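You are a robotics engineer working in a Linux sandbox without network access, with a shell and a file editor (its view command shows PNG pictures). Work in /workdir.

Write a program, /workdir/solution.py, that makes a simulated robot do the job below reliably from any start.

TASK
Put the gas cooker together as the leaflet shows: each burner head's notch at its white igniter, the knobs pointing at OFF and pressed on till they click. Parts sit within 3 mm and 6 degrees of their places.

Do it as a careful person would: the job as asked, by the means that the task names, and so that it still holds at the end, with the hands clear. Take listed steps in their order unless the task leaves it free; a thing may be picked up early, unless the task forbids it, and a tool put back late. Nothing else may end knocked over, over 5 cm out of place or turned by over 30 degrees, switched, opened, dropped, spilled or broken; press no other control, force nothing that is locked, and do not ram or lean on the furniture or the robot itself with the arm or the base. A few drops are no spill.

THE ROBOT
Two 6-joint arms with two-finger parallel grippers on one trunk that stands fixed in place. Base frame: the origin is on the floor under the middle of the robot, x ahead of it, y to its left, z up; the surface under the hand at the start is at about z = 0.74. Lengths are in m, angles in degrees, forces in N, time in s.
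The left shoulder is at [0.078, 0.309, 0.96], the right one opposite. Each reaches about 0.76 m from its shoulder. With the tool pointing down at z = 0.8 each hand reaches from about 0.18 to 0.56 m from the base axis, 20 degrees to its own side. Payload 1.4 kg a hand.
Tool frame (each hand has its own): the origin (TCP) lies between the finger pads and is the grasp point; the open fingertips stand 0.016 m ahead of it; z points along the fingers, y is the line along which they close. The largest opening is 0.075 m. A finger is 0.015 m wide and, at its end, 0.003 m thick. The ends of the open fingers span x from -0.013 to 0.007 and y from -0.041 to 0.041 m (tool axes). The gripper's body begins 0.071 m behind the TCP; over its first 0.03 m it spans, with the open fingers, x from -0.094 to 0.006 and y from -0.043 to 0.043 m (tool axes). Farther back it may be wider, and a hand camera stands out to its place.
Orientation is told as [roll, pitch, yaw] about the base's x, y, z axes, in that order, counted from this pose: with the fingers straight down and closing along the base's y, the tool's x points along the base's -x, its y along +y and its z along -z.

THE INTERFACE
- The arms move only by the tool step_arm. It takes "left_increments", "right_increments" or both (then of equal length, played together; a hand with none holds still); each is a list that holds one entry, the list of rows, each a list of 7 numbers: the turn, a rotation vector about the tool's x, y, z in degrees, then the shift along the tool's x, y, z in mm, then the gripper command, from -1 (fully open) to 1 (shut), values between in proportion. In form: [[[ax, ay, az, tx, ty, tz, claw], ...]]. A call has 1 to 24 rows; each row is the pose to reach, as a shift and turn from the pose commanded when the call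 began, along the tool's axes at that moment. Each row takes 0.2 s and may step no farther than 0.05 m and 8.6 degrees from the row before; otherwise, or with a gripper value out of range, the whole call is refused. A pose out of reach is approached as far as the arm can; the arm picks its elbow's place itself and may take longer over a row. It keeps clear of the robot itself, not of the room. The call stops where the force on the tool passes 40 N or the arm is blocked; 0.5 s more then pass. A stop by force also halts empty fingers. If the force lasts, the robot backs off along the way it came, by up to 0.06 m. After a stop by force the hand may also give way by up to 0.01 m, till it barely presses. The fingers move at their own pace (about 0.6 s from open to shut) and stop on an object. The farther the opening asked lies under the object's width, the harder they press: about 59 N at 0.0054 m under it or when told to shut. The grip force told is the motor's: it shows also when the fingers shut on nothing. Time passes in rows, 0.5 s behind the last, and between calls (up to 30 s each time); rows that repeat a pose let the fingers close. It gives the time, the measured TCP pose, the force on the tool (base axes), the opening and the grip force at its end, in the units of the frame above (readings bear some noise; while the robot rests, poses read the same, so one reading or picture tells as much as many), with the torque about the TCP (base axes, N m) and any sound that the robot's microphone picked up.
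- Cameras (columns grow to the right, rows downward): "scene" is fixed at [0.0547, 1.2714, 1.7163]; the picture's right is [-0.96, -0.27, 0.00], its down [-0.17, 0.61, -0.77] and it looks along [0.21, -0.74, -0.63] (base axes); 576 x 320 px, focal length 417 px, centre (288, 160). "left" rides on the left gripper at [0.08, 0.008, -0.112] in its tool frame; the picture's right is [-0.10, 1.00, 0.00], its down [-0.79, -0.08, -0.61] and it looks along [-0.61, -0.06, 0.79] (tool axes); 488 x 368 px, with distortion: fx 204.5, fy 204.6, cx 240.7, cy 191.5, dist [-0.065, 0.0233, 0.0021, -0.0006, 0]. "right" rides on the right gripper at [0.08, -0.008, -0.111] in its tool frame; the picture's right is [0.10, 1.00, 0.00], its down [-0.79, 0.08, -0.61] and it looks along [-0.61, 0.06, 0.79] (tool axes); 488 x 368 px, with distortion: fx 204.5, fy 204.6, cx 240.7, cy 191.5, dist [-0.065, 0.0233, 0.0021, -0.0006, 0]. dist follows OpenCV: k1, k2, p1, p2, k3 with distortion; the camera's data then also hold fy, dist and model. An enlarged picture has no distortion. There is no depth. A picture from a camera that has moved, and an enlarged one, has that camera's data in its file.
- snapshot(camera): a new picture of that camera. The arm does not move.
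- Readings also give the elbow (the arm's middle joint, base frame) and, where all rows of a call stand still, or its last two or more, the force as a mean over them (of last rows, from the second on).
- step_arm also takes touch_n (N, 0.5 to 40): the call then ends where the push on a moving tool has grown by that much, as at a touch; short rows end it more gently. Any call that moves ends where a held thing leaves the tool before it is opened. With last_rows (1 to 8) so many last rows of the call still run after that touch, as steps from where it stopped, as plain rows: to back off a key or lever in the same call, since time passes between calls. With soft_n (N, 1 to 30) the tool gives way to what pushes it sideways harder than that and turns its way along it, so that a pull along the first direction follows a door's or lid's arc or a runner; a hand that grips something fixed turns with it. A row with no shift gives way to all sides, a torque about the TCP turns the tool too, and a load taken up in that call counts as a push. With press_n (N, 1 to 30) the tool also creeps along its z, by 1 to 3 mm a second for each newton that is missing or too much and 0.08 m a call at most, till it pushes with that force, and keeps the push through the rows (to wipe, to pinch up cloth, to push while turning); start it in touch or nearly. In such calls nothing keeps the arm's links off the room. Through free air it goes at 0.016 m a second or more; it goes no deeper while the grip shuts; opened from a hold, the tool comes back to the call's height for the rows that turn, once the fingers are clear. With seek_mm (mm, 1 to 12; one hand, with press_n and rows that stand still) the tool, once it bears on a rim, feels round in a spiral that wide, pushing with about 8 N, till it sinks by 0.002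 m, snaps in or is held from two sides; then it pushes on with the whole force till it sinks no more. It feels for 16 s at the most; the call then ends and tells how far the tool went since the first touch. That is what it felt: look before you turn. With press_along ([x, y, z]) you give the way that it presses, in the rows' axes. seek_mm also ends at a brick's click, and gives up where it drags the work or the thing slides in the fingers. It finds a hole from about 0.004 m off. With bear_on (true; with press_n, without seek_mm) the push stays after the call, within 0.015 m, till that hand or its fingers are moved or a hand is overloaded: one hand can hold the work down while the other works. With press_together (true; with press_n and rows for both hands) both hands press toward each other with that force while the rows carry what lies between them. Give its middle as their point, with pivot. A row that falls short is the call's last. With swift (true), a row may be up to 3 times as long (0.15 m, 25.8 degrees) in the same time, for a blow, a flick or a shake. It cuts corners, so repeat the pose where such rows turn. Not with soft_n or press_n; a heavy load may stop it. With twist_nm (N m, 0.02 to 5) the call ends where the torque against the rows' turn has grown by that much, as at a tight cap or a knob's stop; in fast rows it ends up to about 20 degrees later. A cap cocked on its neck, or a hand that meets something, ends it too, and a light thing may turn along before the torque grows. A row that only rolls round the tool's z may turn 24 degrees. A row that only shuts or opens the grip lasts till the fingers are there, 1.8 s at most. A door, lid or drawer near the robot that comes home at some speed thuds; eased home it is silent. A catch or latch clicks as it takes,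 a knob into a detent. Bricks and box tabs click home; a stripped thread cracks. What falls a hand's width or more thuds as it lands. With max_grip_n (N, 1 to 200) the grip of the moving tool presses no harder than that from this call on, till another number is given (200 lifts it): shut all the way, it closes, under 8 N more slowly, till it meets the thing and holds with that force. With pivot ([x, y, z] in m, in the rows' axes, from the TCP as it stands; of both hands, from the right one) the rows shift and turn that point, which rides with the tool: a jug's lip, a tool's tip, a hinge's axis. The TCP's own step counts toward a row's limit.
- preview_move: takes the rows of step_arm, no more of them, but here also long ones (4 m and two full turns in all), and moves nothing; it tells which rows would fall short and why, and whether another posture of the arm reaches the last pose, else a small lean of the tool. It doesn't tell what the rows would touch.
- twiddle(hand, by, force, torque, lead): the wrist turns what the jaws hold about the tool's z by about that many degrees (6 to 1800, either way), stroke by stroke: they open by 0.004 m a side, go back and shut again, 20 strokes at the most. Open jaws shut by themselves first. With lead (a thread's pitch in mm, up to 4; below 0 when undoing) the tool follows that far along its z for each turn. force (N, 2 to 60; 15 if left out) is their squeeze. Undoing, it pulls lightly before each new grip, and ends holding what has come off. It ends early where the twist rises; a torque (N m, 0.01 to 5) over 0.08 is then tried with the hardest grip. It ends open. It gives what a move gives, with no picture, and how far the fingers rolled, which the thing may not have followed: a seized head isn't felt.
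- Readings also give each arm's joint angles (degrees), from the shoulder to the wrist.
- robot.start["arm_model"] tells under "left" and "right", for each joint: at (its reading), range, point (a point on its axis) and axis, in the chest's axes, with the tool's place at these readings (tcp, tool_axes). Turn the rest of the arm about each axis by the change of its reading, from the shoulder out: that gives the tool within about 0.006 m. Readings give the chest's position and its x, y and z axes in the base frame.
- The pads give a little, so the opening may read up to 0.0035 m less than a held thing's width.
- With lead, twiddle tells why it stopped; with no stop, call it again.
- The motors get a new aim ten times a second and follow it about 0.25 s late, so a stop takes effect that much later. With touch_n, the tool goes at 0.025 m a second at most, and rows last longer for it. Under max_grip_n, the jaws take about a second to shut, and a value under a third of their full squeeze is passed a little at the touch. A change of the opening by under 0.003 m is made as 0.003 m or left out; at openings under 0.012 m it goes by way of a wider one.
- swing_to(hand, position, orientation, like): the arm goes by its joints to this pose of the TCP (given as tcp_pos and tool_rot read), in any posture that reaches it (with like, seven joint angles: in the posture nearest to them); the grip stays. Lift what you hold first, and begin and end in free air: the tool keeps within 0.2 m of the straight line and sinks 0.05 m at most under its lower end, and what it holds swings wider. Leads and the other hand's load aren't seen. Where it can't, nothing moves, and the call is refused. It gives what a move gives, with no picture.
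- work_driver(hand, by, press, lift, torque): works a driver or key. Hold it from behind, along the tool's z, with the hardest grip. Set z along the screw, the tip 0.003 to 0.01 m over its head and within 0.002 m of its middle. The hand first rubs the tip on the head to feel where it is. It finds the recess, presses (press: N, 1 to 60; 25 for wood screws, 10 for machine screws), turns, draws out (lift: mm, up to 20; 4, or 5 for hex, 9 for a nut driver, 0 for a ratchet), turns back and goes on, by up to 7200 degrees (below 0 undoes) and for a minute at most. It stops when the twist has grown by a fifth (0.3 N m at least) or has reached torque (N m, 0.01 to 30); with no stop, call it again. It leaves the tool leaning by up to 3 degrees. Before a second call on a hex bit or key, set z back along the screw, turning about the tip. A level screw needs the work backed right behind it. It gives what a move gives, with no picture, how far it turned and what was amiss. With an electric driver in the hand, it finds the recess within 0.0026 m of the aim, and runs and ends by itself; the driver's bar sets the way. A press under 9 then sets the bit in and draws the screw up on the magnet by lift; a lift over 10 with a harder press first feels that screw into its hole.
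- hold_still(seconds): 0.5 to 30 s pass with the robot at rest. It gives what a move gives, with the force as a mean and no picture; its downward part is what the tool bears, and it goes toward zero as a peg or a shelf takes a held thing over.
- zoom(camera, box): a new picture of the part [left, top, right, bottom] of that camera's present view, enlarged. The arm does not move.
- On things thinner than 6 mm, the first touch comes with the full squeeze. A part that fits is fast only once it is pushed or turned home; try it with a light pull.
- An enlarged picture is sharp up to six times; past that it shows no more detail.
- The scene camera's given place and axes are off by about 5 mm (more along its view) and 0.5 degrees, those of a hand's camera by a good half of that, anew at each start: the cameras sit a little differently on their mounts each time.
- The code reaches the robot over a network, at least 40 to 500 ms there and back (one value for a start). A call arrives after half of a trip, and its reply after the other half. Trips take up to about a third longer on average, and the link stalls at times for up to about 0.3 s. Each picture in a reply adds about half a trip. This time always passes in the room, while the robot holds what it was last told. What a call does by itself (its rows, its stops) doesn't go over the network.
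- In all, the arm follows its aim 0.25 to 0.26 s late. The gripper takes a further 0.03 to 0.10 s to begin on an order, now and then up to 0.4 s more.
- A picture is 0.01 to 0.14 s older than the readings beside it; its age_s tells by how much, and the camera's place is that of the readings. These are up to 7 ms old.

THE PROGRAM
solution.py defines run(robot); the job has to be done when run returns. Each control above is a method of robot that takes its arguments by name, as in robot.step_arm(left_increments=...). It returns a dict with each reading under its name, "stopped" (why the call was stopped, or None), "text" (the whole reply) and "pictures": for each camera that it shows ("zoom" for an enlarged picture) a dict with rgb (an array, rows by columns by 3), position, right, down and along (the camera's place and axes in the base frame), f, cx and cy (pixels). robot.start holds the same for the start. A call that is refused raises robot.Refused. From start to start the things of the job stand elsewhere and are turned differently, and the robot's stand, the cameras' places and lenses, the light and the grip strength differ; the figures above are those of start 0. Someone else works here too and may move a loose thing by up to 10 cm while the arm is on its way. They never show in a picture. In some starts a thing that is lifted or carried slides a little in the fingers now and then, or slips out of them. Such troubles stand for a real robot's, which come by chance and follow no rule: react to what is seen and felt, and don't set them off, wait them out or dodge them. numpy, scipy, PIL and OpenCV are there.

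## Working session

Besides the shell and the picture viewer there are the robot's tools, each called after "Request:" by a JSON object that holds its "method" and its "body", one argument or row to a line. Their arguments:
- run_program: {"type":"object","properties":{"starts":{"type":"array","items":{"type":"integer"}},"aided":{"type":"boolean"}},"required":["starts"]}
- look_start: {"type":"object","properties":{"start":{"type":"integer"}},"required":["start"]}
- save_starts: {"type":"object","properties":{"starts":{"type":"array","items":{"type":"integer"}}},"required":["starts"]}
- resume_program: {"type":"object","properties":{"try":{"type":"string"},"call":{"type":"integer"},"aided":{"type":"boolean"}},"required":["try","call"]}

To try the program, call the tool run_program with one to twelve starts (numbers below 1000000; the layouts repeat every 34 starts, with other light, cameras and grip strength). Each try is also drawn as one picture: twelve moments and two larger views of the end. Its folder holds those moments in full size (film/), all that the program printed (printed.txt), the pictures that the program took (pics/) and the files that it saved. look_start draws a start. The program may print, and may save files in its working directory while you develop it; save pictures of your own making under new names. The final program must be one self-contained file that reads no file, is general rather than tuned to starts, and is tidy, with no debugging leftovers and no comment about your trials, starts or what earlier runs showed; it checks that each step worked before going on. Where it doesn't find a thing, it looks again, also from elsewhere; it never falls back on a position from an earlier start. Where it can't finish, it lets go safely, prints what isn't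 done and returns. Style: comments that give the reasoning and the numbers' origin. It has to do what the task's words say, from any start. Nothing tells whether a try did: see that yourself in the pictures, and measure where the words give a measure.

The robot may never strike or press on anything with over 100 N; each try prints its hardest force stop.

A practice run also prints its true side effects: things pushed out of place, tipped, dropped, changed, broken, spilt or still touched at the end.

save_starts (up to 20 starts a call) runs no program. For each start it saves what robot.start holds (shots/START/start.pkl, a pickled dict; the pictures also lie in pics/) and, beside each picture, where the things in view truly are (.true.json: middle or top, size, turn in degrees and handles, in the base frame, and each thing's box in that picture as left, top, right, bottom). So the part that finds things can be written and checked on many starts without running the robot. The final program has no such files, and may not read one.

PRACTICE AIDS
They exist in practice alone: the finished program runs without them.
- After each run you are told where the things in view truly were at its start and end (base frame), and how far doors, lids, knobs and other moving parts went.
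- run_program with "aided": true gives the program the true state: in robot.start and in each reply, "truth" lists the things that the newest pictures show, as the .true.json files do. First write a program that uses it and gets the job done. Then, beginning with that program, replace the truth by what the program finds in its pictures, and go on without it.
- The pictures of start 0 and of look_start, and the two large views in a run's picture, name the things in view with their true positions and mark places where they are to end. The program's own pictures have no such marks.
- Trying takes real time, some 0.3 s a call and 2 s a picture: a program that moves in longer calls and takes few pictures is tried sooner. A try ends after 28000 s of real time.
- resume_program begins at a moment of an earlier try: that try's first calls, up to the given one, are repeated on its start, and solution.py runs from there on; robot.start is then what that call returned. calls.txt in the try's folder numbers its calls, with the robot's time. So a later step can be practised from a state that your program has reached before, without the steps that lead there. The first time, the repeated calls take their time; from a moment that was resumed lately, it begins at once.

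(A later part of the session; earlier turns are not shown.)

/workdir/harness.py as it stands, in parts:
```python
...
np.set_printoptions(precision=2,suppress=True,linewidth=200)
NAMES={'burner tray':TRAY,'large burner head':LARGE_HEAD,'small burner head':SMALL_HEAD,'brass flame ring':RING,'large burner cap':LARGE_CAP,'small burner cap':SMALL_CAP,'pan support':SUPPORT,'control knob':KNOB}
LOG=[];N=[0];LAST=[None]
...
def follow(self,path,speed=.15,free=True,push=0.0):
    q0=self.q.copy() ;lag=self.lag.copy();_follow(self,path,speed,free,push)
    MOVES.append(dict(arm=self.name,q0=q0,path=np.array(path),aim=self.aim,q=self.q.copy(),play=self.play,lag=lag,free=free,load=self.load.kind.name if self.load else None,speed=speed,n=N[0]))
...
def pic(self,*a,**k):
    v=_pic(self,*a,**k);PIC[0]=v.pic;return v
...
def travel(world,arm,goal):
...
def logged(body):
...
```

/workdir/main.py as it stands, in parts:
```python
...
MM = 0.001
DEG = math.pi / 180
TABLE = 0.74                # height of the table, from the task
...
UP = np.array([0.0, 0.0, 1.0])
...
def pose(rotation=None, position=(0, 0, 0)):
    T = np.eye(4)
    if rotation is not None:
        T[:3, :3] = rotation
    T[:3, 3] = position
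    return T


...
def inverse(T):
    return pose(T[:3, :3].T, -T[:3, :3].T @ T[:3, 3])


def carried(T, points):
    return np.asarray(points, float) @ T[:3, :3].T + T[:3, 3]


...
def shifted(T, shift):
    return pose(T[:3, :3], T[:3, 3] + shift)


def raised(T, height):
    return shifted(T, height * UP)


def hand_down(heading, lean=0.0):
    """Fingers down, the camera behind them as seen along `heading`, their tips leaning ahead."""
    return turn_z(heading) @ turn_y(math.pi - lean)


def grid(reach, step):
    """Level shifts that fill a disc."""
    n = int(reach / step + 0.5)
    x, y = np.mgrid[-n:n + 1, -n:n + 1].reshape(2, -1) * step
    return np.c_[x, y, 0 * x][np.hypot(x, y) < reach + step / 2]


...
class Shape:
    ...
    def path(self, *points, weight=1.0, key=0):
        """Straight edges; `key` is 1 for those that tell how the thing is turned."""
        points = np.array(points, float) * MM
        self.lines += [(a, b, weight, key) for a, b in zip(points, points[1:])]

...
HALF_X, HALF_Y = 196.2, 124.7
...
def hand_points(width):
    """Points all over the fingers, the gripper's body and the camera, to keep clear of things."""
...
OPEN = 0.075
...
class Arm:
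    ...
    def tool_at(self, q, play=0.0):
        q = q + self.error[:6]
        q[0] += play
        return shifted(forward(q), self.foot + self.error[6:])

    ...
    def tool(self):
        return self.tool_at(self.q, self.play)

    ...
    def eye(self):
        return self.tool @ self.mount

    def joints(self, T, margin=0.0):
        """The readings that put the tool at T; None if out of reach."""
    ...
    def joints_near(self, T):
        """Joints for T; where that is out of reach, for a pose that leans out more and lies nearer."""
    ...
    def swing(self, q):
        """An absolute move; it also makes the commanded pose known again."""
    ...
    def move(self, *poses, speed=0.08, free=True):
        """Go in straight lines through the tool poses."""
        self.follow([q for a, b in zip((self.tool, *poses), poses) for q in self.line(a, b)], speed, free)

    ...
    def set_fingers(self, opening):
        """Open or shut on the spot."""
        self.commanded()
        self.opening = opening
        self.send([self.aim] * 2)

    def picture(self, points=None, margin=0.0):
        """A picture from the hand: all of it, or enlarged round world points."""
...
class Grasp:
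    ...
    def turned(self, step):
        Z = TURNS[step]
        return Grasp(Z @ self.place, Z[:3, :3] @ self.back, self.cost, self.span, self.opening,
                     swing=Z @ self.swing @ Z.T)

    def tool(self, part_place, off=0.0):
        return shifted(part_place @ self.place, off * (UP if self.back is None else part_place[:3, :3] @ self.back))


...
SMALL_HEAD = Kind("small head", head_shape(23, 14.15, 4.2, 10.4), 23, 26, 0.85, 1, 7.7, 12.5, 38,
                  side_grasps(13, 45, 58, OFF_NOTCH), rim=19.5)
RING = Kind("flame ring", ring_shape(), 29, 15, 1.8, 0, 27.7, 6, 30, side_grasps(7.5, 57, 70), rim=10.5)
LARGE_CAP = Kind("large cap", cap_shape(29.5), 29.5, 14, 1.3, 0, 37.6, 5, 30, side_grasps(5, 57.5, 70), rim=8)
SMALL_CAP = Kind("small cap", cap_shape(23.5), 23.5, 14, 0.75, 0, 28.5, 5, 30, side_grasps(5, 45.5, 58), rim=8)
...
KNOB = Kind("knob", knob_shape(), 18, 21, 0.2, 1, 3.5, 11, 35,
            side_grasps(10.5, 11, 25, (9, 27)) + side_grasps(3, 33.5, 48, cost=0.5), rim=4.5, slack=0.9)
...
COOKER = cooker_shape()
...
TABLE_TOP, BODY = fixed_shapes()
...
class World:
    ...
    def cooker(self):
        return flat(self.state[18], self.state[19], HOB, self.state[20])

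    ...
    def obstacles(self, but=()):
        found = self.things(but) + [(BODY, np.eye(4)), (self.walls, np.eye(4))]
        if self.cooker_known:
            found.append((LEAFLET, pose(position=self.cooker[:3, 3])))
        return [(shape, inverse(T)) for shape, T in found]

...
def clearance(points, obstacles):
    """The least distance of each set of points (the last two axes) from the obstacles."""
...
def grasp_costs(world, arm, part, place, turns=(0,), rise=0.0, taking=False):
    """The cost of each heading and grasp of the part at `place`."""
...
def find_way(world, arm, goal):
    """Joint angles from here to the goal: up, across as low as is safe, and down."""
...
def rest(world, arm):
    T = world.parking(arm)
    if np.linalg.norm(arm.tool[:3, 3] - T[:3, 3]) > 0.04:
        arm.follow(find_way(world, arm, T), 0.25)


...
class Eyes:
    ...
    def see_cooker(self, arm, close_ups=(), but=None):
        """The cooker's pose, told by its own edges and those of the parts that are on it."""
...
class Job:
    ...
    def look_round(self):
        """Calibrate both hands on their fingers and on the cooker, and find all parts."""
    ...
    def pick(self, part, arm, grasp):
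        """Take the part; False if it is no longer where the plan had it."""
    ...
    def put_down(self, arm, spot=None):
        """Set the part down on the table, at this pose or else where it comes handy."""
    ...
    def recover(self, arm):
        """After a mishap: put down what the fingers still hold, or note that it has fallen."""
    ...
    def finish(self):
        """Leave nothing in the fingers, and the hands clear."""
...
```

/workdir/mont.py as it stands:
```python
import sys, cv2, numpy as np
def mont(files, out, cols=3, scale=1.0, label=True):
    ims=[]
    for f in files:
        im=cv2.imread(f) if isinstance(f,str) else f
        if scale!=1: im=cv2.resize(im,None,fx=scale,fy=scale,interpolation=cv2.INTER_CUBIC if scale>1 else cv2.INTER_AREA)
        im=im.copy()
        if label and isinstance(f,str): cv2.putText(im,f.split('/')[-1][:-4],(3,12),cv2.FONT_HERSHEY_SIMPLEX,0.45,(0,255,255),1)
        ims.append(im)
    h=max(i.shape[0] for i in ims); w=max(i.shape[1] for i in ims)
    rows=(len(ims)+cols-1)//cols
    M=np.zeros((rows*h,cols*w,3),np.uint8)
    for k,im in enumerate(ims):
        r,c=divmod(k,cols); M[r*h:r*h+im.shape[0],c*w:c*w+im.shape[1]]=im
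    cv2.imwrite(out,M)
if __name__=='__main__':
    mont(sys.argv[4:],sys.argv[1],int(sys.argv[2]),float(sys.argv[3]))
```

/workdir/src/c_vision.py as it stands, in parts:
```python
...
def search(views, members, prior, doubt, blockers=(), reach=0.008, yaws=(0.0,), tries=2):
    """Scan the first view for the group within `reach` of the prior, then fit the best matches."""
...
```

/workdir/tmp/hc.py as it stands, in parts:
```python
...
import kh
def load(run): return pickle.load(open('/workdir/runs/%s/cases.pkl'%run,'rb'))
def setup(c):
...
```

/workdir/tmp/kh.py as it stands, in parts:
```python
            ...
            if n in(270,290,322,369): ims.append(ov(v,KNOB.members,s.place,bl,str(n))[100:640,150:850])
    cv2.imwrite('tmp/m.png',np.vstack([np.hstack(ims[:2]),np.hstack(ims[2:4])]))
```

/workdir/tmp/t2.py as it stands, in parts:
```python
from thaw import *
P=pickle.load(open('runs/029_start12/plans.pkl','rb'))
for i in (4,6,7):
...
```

```bash
cd /workdir && cat > tmp/t4.py <<'EOF'
import re,sys
from kh import *
ims=[];seen=[]
for r in ('029_start9','029_start1','029_start2','029_start16','029_start24'):
    C=[c for c in pickle.load(open('runs/%s/cases.pkl'%r,'rb')) if c['what']=='id']
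    lines=[l for l in open('runs/%s/out.txt'%r) if l.startswith('    id ')]
    for c,l in zip(C,lines):
        m=re.search(r'-> (.*) \[(.*)\] tilt (\d+)',l)
        if m and m[1] not in('tray','pan support'):
            t=[(x['name'],x.get('tilt')) for x in c['truth'] or [] if x['name'].split()[-1]==m[1].split()[-1] and np.linalg.norm(np.array(x['centre'])-eval('['+m[2]+']'))<.04]
            seen.append((r,c['n'],m[1],m[3],t))
            im=(255*(c['pic']['rgb'][...,::-1]/255.)**.6).astype(np.uint8)[44:324,104:384].copy()
            cv2.putText(im,'%s %d %s t%s/%s'%(r[9:],c['n'],m[1],m[3],[round(x[1]) for x in t if x[1] is not None]),(3,14),0,.42,(0,255,255),1);ims.append(im)
print(len(ims));ims=ims[:35];ims+=[ims[0]*0]*(-len(ims)%7)
cv2.imwrite('tmp/m.png',np.vstack([np.hstack(ims[i:i+7]) for i in range(0,len(ims),7)]))
EOF
PYTHONPATH=$PYTHONPATH:tmp python tmp/t4.py
```

```text
45
```

View /workdir/tmp/m.png

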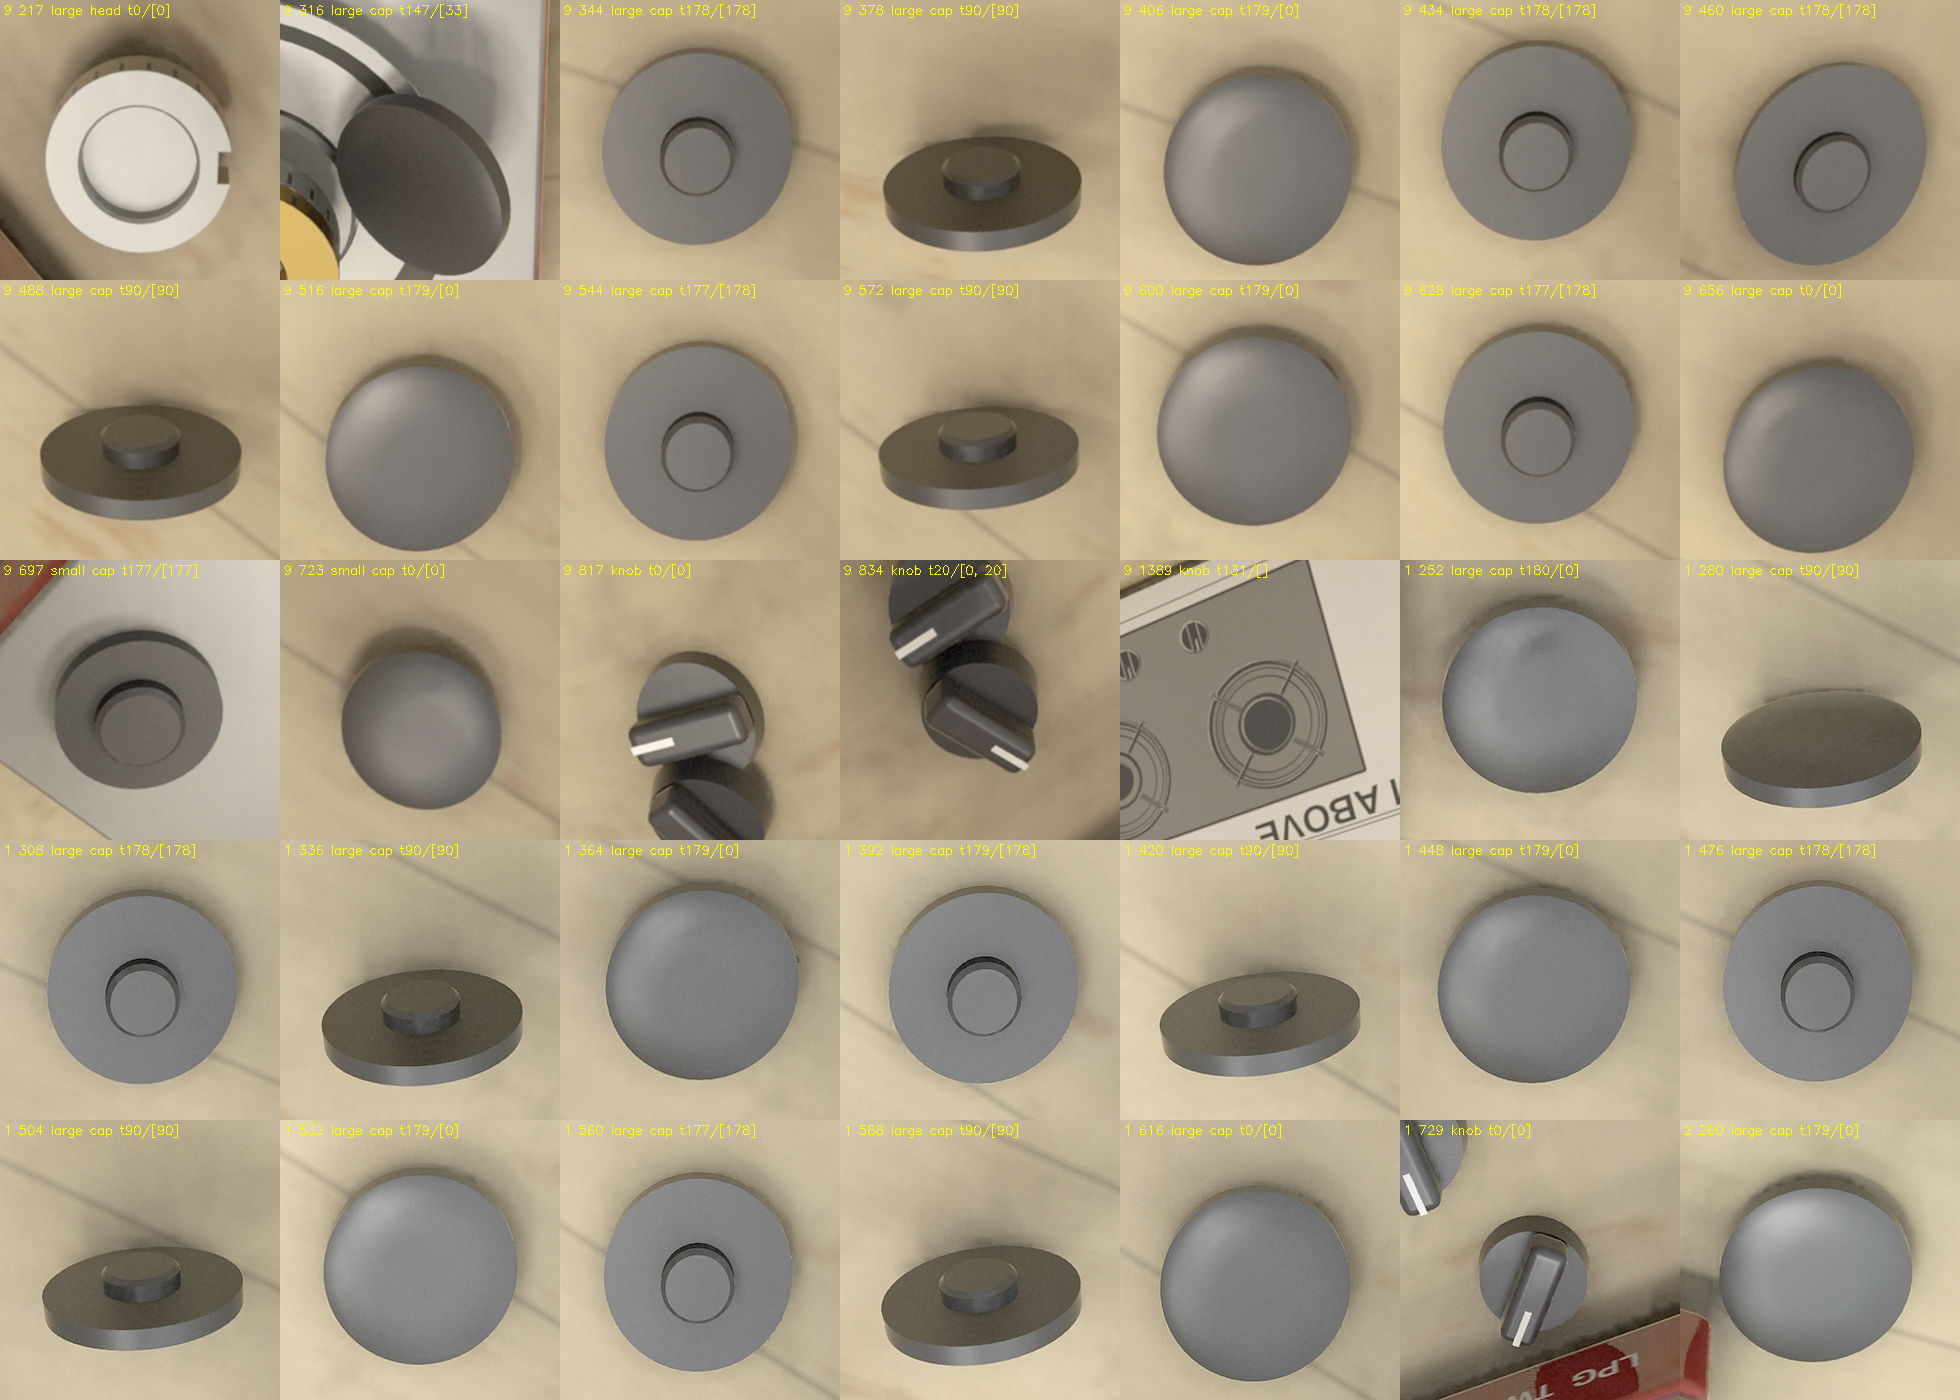

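```bash
cd /workdir && cat tmp/under.py; sed -i 's/ims=ims\[:35\]/ims=ims[35:]/' tmp/t4.py && PYTHONPATH=$PYTHONPATH:tmp python tmp/t4.py; grep -n -E "tile" runs/029_start9/out.txt | tail -n 12 | cut -c1-330
```

```text
import sys,pickle
sys.path[:0]=['/workdir','/workdir/tmp']
from kh import *
def hough(v,T,rs,zs):
    out=[]
    for r in rs:
        for z in zs:
            s=Shape();s.arc(r,z);rows=s.sample(np.zeros(3),.0008);_,px,nm,_=v.across(rows,T);o,st=v.edges(px,nm,2)
            out.append(((np.minimum(2*st,1)*np.exp(-.5*(o/.6)**2)).mean(),r,z))
    out.sort(reverse=True);res=[]
    for o in out:
        if all(abs(o[1]-p[1])>.8 or abs(o[2]-p[2])>1.5 for p in res): res.append(o)
        if len(res)>7: break
    return [tuple(round(float(x),2) for x in o) for o in res]
if __name__=='__main__':
    L={l['n']:l for l in pickle.load(open('runs/023_start29/log.pkl','rb'))}
    for n in (270,322):
        l=L[n];v=V(l['pics'][0]);s=Shape();s.arcs=LARGE_HEAD.shape.arcs[:2];s.lines=LARGE_HEAD.shape.lines;s.tube(29,13,26)
        eye=l['arms'][1]['eye'];W=eye@l['place'];print(W[:3,3],tilt_of(W)/DEG)
        T=inverse(eye)@pose(turn(np.cross(W[:3,2],-UP))@W[:3,:3],W[:3,3])
        seen=fit([v],[(s,np.eye(4))],T,T,[.005]*3+[.7*DEG]*2+[.2]);W=eye@seen.place;print(seen.quality,seen.keyed,W[:3,3],tilt_of(W)/DEG)
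        print(hough(v,seen.place,np.arange(10,30,.2),np.arange(-3,16,.4)))
45
295:  tile left [0.37 0.53 0.74] large_cap:0.48@0.35,0.52,0.74 large_cap:0.16@0.36,0.71,0.74 large_cap:0.13@0.36,0.45,0.74 3 cpu 2 TRUE ['large cap [0.369, 0.512, 0.747] t178']
305:  tile left [0.32 0.48 0.74] large_cap:0.45@0.31,0.51,0.74 large_cap:0.15@0.36,0.56,0.74 2 cpu 2 TRUE ['large cap [0.331, 0.508, 0.747] t0']
336:  tile left [0.37 0.02 0.8 ] small_cap:0.50@0.39,-0.01,0.81 small_cap:0.38@0.38,-0.00,0.83 small_cap:0.14@0.35,-0.01,0.81 small_cap:0.14@0.35,0.08,0.81 4 cpu 4 TRUE ['small cap [0.41, -0.013, 0.809] t177']
346:  tile right [ 0.35 -0.13  0.74] small_cap:0.47@0.37,-0.15,0.74 small_cap:0.18@0.36,-0.20,0.74 small_cap:0.17@0.36,-0.11,0.74 small_cap:0.16@0.49,-0.14,0.74 4 cpu 3 TRUE ['small cap [0.381, -0.151, 0.747] t0']
446:  tile left [0.31 0.24 0.74] knob:0.32@0.26,0.13,0.74 knob:0.25@0.29,0.12,0.74 knob:0.14@0.37,0.37,0.74 3 cpu 2 TRUE ['knob [0.282, 0.127, 0.75] t0', 'knob [0.309, 0.116, 0.756] t20']
451:  tile left [0.3  0.15 0.74] knob:0.20@0.29,0.12,0.74 1 cpu 3 TRUE ['knob [0.282, 0.127, 0.75] t0', 'knob [0.309, 0.116, 0.756] t20']
505:  tile left [0.38 0.1  0.8 ] knob:0.18@0.35,0.18,0.81 knob:0.16@0.33,0.05,0.74 knob:0.15@0.34,0.03,0.74 knob:0.15@0.35,0.11,0.81 11 cpu 4 TRUE ['knob [0.403, 0.189, 0.816] t0', 'knob [0.346, 0.048, 0.752] t133']
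516:  tile left [0.48 0.03 0.8 ] knob:0.22@0.69,0.05,0.74 knob:0.18@0.68,0.10,0.74 knob:0.17@0.67,0.04,0.74 knob:0.17@0.58,0.06,0.83 16 cpu 5 TRUE ['knob [0.403, 0.189, 0.816] t0', 'knob [0.346, 0.048, 0.752] t133']
527:  tile left [0.28 0.03 0.74] knob:0.25@0.34,0.07,0.74 knob:0.22@0.33,0.05,0.74 knob:0.19@0.34,0.01,0.74 knob:0.15@0.17,-0.07,0.74 5 cpu 3 TRUE ['knob [0.403, 0.189, 0.816] t0', 'knob [0.346, 0.048, 0.752] t133']
533:  tile left [0.48 0.31 0.8 ] knob:0.14@0.66,0.41,0.74 knob:0.13@0.36,0.23,0.83 2 cpu 4 TRUE ['knob [0.403, 0.189, 0.816] t0', 'knob [0.346, 0.048, 0.752] t133']
536:  tile left [0.28 0.31 0.74] knob:0.16@0.35,0.33,0.74 knob:0.15@0.38,0.36,0.74 knob:0.13@0.36,0.34,0.74 3 cpu 2 TRUE ['knob [0.403, 0.189, 0.816] t0', 'knob [0.346, 0.048, 0.752] t133']
540:  tile left [0.68 0.03 0.74] knob:0.44@0.59,0.09,0.83 knob:0.44@0.60,0.07,0.83 knob:0.44@0.59,0.11,0.83 knob:0.44@0.59,0.05,0.83 45 cpu 5 TRUE ['knob [0.403, 0.189, 0.816] t0', 'knob [0.346, 0.048, 0.752] t133']
```

View /workdir/tmp/m.png

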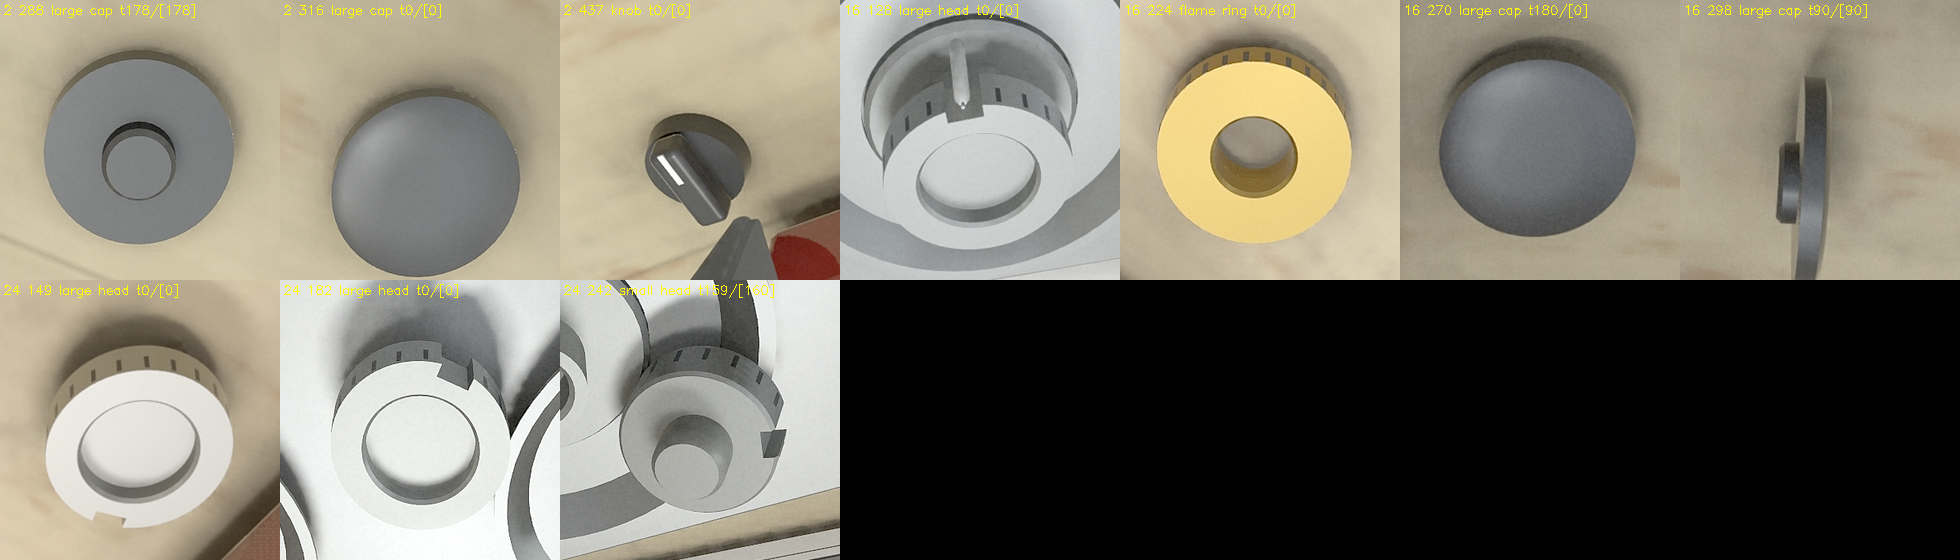

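```bash
cd /workdir && cat > tmp/exp1.py <<'EOF'
import harness
from harness import *
import main
def probe(robot):
    job=Job(robot);job.look_round();w,e=job.world,job.eyes;arm=w.arms[0];res=[]
    C=w.cooker
    # the short side on the robot's left
    side=max((-1,1),key=lambda s:carried(C,(s*.2,0,0))[1]);inward=-side*C[:3,0]
    part=[p for p in w.parts if p.kind is LARGE_CAP][0];print('inward',inward)
    near=max((-1,1),key=lambda s:-carried(C,(0,s*.1,0))[0]);inward=-near*C[:3,1];edge=carried(C,(0,near*HALF_Y*MM,0))
    h0=math.atan2(inward[1],inward[0])
    for opening,dh,lean,ds in((.07,0,-12,(30,42,54,66,78,90,102)),(.07,0,-28,(75,90,105,120)),(.07,40,-12,(55,70,85,100)),(.07,80,0,(48,56,62)),(.013,0,-12,(54,78,102)),(.013,80,0,(20,30))):
        for d in ds:
            try:
                R=hand_down(h0+dh*DEG,lean*DEG);T=pose(R,edge-inward*d*MM);H=hand_points(opening);ob=[(COOKER,inverse(w.cooker))]
                zs=np.arange(.12,-.06,-.001);g=np.array([clearance(carried(raised(T,z),H),ob) for z in zs]);ok=np.array([carried(raised(T,z),H)[:,2].min()>TABLE+.026 for z in zs])
                k=np.argmax((g<-.004)|~ok);z=zs[k]
                if arm.joints(raised(T,z)) is None: print('skip',opening,dh,lean,d);continue
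                arm.opening=opening;travel(w,arm,raised(T,z+.05));arm.set_fingers(opening)
                c=e.see_cooker(arm);fix=c[:3,3]-w.cooker[:3,3];G=shifted(raised(T,z),fix)
                arm.move(raised(G,-.004),speed=.03,free=False)
                st,cv=w.state.copy(),w.covariance.copy();c=e.see_cooker(arm);tool=arm.tool;w.state[:]=st;w.covariance=cv
                rel=inverse(tool)@c;A,B=carried(rel,[(0,near*HALF_Y*MM,0),(1,near*HALF_Y*MM,0)]);u=B-A;foot=A-u*(A@u)
                gaps=COOKER.gaps(carried(inverse(rel),H))
                print('PROBE open %.0f dh %d lean %d d %d'%(opening/MM,dh,lean,d),'short',((arm.tool[:3,3]-raised(G,-.004)[:3,3])/MM).round(1),'edge',(foot/MM).round(1),u.round(2),'model gap %.1f'%(gaps.min()/MM),H[gaps.argmin()]/MM,'table' if not ok[k] else '')
                res.append((opening,rel,near));arm.move(raised(G,.05),free=False)
            except Trouble as t: print('T',opening,dh,lean,d,t);arm.swing(arm.joints_near(raised(arm.tool,.05)))
    pickle.dump(res,open('probe.pkl','wb'));job.finish()
def show(job,frame,axis,tag,out,dist=(.13,.22),cone=20):
    """left arm presents `frame` (in its tool) so that `axis` of it points at the right camera"""
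    w=job.world;L,R=w.arms;rng=np.random.default_rng(0);eye=R.eye;best=[]
    RH=carried(R.tool,hand_points(OPEN));H=hand_points(L.width);ob=w.obstacles()+[(TABLE_TOP,np.eye(4))]
    for q in rng.uniform(np.array([-70,-20,50,-80,-80,-110])*DEG,np.array([0,60,160,80,80,110])*DEG,(60000,6)):
        T=L.tool_at(q);P=T@frame;p=carried(inverse(eye),P[:3,3]);d=np.linalg.norm(p)
        if not dist[0]<d<dist[1]+.1 or p[2]<.75*d or p[1]>-.05*d and abs(p[0])<.4*d: continue
        a=math.acos(np.clip((P[:3,:3]@axis)@(eye[:3,3]-P[:3,3])/d,-1,1))/DEG;pts=carried(T,H)
        if a<cone+15 and clearance(pts,ob)>.025 and np.linalg.norm(pts[:,None]-RH,axis=2).min()>.05: best.append((max(a-cone,0)/20+d*5,a,d,q))
    if not best: return print('cannot show',tag)
    _,a,d,q=min(best,key=lambda b:b[0]);print('show',tag,a,d,q/DEG)
    q0=L.q.copy();L.follow([q],.15,False);P=L.tool@frame
    v=R.picture(carried(P,grid(.03,.03)),.03 if L.load else .08);cv2.imwrite('show_%s.png'%tag,v.pic['rgb'][...,::-1]);out.append((tag,v.pic,inverse(R.eye)@P,L.width));pickle.dump(out,open('show.pkl','wb'))
    L.follow([q0],.15,False)
def unders(robot):
    job=Job(robot);job.look_round();w,e=job.world,job.eyes;L,R=w.arms;out=[]
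    def pose_r(): R.follow([R.joints(pose(hand_down(60*DEG,25*DEG),(.27,-.12,1.06)))],.2)
    def home_l(): L.follow(find_way(w,L,pose(hand_down(0),(.33,.3,1.02))),.2)
    rest(w,R);home_l();pose_r();L.set_fingers(OPEN)
    for tag,ax in(('side',(0,1,0)),('side2',(0,-1,0)),('back',(-1,0,0))):
        with suppress(Trouble): show(job,pose(position=(-.04,0,-.04)),np.array(ax),tag,out,(.18,.25),3)
    for kind in(RING,KNOB,SMALL_CAP,LARGE_CAP,SMALL_HEAD):
        try:
            part=max((p for p in w.parts if p.kind is kind),key=lambda p:p.place[1,3]);costs=grasp_costs(w,L,part,part.place,taking=True)
            step,v=np.unravel_index(costs.argmin(),costs.shape);spot=part.place.copy()
            if not job.pick(part,L,kind.grasps[v].turned(step)): continue
            spot=part.place.copy();home_l();pose_r()
            show(job,part.held,-UP,kind.name.replace(' ','_'),out);rest(w,R)
            job.put_down(L,spot)
        except Trouble as t: print('T',kind.name,t);job.recover(L)
    job.finish()
EOF
cat > solution.py <<'EOF'
import sys,os,glob,pickle; sys.path[:0]=['/workdir','/workdir/tmp']
import harness,exp1
def body(robot):
    s=pickle.load(open('/workdir/shots/2/start.pkl','rb'))
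    (exp1.probe if abs(s['left_tcp_pos'][1]-robot.start['left_tcp_pos'][1])+abs(s['left_tcp_pos'][0]-robot.start['left_tcp_pos'][0])<.001 else exp1.unders)(robot)
run=harness.logged(body)
EOF
python -c "import solution"; head -1 runs/029_start2/out.txt
```

```text
cwd /workdir/runs/029_start2 start 2
```

Request:
{"method": "run_program", "body": {
  "starts": [2,16],
  "aided": true
}}

```text
start 2: the program ran to its end; ended at 250 s after 197 calls; force stops 0; side effects: none; picture: runs/030_start2/film.png
truly, at the start (base frame, m): gas cooker middle [0.559, 0.215, 0.786], turned -91.0 degrees; burner tray middle [0.386, 0.592, 0.747], turned 164.0 degrees; large burner head middle [0.31, -0.032, 0.753], turned 10.0 degrees; brass flame ring middle [0.325, 0.053, 0.747], turned 177.0 degrees; large burner cap middle [0.366, 0.431, 0.747], turned 173.0 degrees; pan support middle [0.596, 0.623, 0.77], turned 95.0 degrees; burner tray middle [0.449, -0.191, 0.747], turned -144.0 degrees; small burner head middle [0.335, 0.324, 0.753], turned 102.0 degrees; small burner cap middle [0.354, 0.132, 0.747], turned -100.0 degrees; pan support middle [0.674, -0.151, 0.77], turned 50.0 degrees; control knob middle [0.348, 0.202, 0.75], turned 95.0 degrees; control knob middle [0.374, 0.259, 0.75], turned 179.0 degrees
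truly, at the end (base frame, m): gas cooker middle [0.559, 0.215, 0.786], turned -91.0 degrees; burner tray middle [0.386, 0.592, 0.747], turned 164.0 degrees; large burner head middle [0.31, -0.032, 0.753], turned 10.0 degrees; brass flame ring middle [0.325, 0.053, 0.747], turned 177.0 degrees; large burner cap middle [0.366, 0.431, 0.747], turned 173.0 degrees; pan support middle [0.596, 0.623, 0.77], turned 95.0 degrees; burner tray middle [0.449, -0.191, 0.747], turned -144.0 degrees; small burner head middle [0.335, 0.324, 0.753], turned 102.0 degrees; small burner cap middle [0.354, 0.132, 0.747], turned -100.0 degrees; pan support middle [0.674, -0.151, 0.77], turned 50.0 degrees; control knob middle [0.296, 0.272, 0.75], turned 92.0 degrees; control knob middle [0.374, 0.259, 0.75], turned 179.0 degrees
real 237s

start 16: the program ran to its end; ended at 320 s after 166 calls; force stops 0; side effects: none; picture: runs/030_start16/film.png
truly, at the start (base frame, m): gas cooker middle [0.595, 0.13, 0.786], turned -91.0 degrees; burner tray middle [0.466, 0.63, 0.747], turned -76.0 degrees; large burner head middle [0.38, -0.092, 0.753], turned -14.0 degrees; brass flame ring middle [0.399, 0.0, 0.747], turned -105.0 degrees; large burner cap middle [0.564, 0.398, 0.747], turned -176.0 degrees; pan support middle [0.667, 0.551, 0.77], turned 30.0 degrees; burner tray middle [0.491, -0.311, 0.747], turned -106.0 degrees; small burner head middle [0.422, 0.44, 0.753], turned 117.0 degrees; small burner cap middle [0.417, 0.131, 0.747], turned -89.0 degrees; pan support middle [0.685, -0.266, 0.77], turned -73.0 degrees; control knob middle [0.351, 0.131, 0.75], turned 133.0 degrees; control knob middle [0.391, 0.206, 0.75], turned -94.0 degrees
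truly, at the end (base frame, m): gas cooker middle [0.595, 0.13, 0.786], turned -91.0 degrees; burner tray middle [0.466, 0.63, 0.747], turned -76.0 degrees; large burner head middle [0.38, -0.092, 0.753], turned -14.0 degrees; brass flame ring middle [0.39, 0.06, 0.747], turned -107.0 degrees; large burner cap middle [0.565, 0.397, 0.747], turned -175.0 degrees; pan support middle [0.667, 0.551, 0.77], turned 30.0 degrees; burner tray middle [0.491, -0.311, 0.747], turned -106.0 degrees; small burner head middle [0.42, 0.44, 0.753], turned 117.0 degrees; small burner cap middle [0.415, 0.133, 0.747], turned -90.0 degrees; pan support middle [0.685, -0.266, 0.77], turned -73.0 degrees; control knob middle [0.351, 0.131, 0.75], turned 133.0 degrees; control knob middle [0.39, 0.206, 0.75], turned -94.0 degrees
real 369s
```

```bash
cd /workdir; grep -E "^(PROBE|T |skip)" runs/030_start2/out.txt | cut -c1-170; grep -E "^(show|cannot|T )" runs/030_start16/out.txt | cut -c1-150; python mont.py tmp/m.png 4 1 runs/030_start16/show_*.png
```

```text
PROBE open 70 dh 0 lean -12 d 30 short [ 0.5 -0.6 12.3] edge [-33.3  -0.1 -16.6] [ 0. -1.  0.] model gap 5.1 [-34.    46.95 -22.12] 
PROBE open 70 dh 0 lean -12 d 42 short [ 0.7 -0.5  7.9] edge [-43.9   0.  -25.2] [-0. -1.  0.] model gap 7.7 [-42.    51.1  -32.75] table
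PROBE open 70 dh 0 lean -12 d 54 short [0.1 0.  6.4] edge [-49.5  -0.1 -28.1] [ 0. -1.  0.] model gap 6.3 [-42.   -51.1  -32.75] table
PROBE open 70 dh 0 lean -12 d 66 short [0.  0.8 4.9] edge [-58.9  -0.2 -32.8] [ 0. -1.  0.] model gap 12.2 [-50.   -55.25 -43.38] table
PROBE open 70 dh 0 lean -12 d 78 short [0.2 0.4 1.6] edge [-73.1   0.3 -38.1] [-0. -1. -0.] model gap 15.3 [-94.  43. -71.] table
T 0.07 0 -12 90 the cooker is not seen clearly
T 0.07 0 -12 102 the cooker is not seen clearly
PROBE open 70 dh 0 lean -28 d 75 short [-2.9  1.1 23.9] edge [-72.8   0.2 -38.2] [-0. -1.  0.] model gap 5.9 [-94.  43. -71.] table
PROBE open 70 dh 0 lean -28 d 90 short [-1.7  0.2 20.1] edge [-81.5  -0.3 -46.6] [ 0. -1.  0.] model gap 12.5 [-94. -43. -71.] table
T 0.07 0 -28 105 the cooker is not seen clearly
T 0.07 0 -28 120 the cooker is not seen clearly
PROBE open 70 dh 40 lean -12 d 55 short [ 0.5  1.5 11. ] edge [-35.  -32.6 -22. ] [ 0.63 -0.77  0.13] model gap 0.3 [-34.   -46.95 -22.12] table
PROBE open 70 dh 40 lean -12 d 70 short [-1.2 -0.   0.4] edge [-44.  -42.4 -34. ] [ 0.63 -0.76  0.14] model gap -0.8 [-42.   -51.1  -32.75] table
PROBE open 70 dh 40 lean -12 d 85 short [-1.3  0.6  0.1] edge [-64.5 -62.  -38.8] [ 0.64 -0.75  0.14] model gap 14.3 [-50.   -55.25 -43.38] table
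PROBE open 70 dh 40 lean -12 d 100 short [-0.6  0.3 -0.2] edge [-76.8 -70.8 -42.9] [ 0.63 -0.76  0.13] model gap 17.2 [-66.5  -60.8  -58.25] table
PROBE open 70 dh 80 lean 0 d 48 short [-0.7 -1.   0.4] edge [ -8.9 -49.4 -24.5] [ 0.98 -0.18  0.  ] model gap -2.0 [-34.   -46.95 -22.12] table
PROBE open 70 dh 80 lean 0 d 56 short [-0.2 -0.2  0.1] edge [-10.1 -55.6 -26. ] [ 0.98 -0.18  0.  ] model gap 4.2 [-34.   -46.95 -22.12] table
PROBE open 70 dh 80 lean 0 d 62 short [-0.8  0.8 -0.5] edge [-10.7 -60.3 -27.1] [ 0.99 -0.17 -0.01] model gap 6.0 [-42.   -51.1  -32.75] table
PROBE open 13 dh 0 lean -12 d 54 short [0.1 0.2 1.2] edge [-48.9   0.  -33.9] [-0. -1.  0.] model gap 7.0 [-42.    22.6  -32.75] table
PROBE open 13 dh 0 lean -12 d 78 short [-1.1  0.4  0.4] edge [-72.2   0.1 -39.5] [-0. -1. -0.] model gap 13.7 [-94. -43. -71.] table
T 0.013 0 -12 102 the cooker is not seen clearly
PROBE open 13 dh 80 lean 0 d 20 short [-1.2 -0.4 -0.8] edge [ -3.7 -22.7 -26.4] [ 0.99 -0.16  0.  ] model gap -0.7 [-34.   -18.45 -22.12] table
PROBE open 13 dh 80 lean 0 d 30 short [-1.3  0.1 -1.3] edge [ -6.  -31.9 -26.1] [ 0.98 -0.18  0.  ] model gap 6.6 [-42.   -22.6  -32.75] table
show side 5.328287510161375 0.3381764917642796 [-66.94 -17.76 145.02  24.44  -3.72  99.4 ]
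show side2 3.553736466280969 0.2877596477934711 [-46.75  -2.42 130.03  11.44  10.56 -40.18]
show back 3.6228533820588757 0.2792025097786359 [-50.36  23.51 135.43 -60.52  -8.62  54.78]
show knob 8.681339085627686 0.22690527276177522 [-26.8  -12.57 149.32 -64.19  67.28 -87.77]
show small_cap 18.888029562188706 0.23132541125338546 [-26.8  -12.57 149.32 -64.19  67.28 -87.77]
show large_cap 18.0869887124048 0.24327516994377765 [-23.56  27.41  89.16 -23.74  73.48 -92.12]
show small_head 8.852768479126878 0.22511844148106566 [-26.8  -12.57 149.32 -64.19  67.28 -87.77]
```

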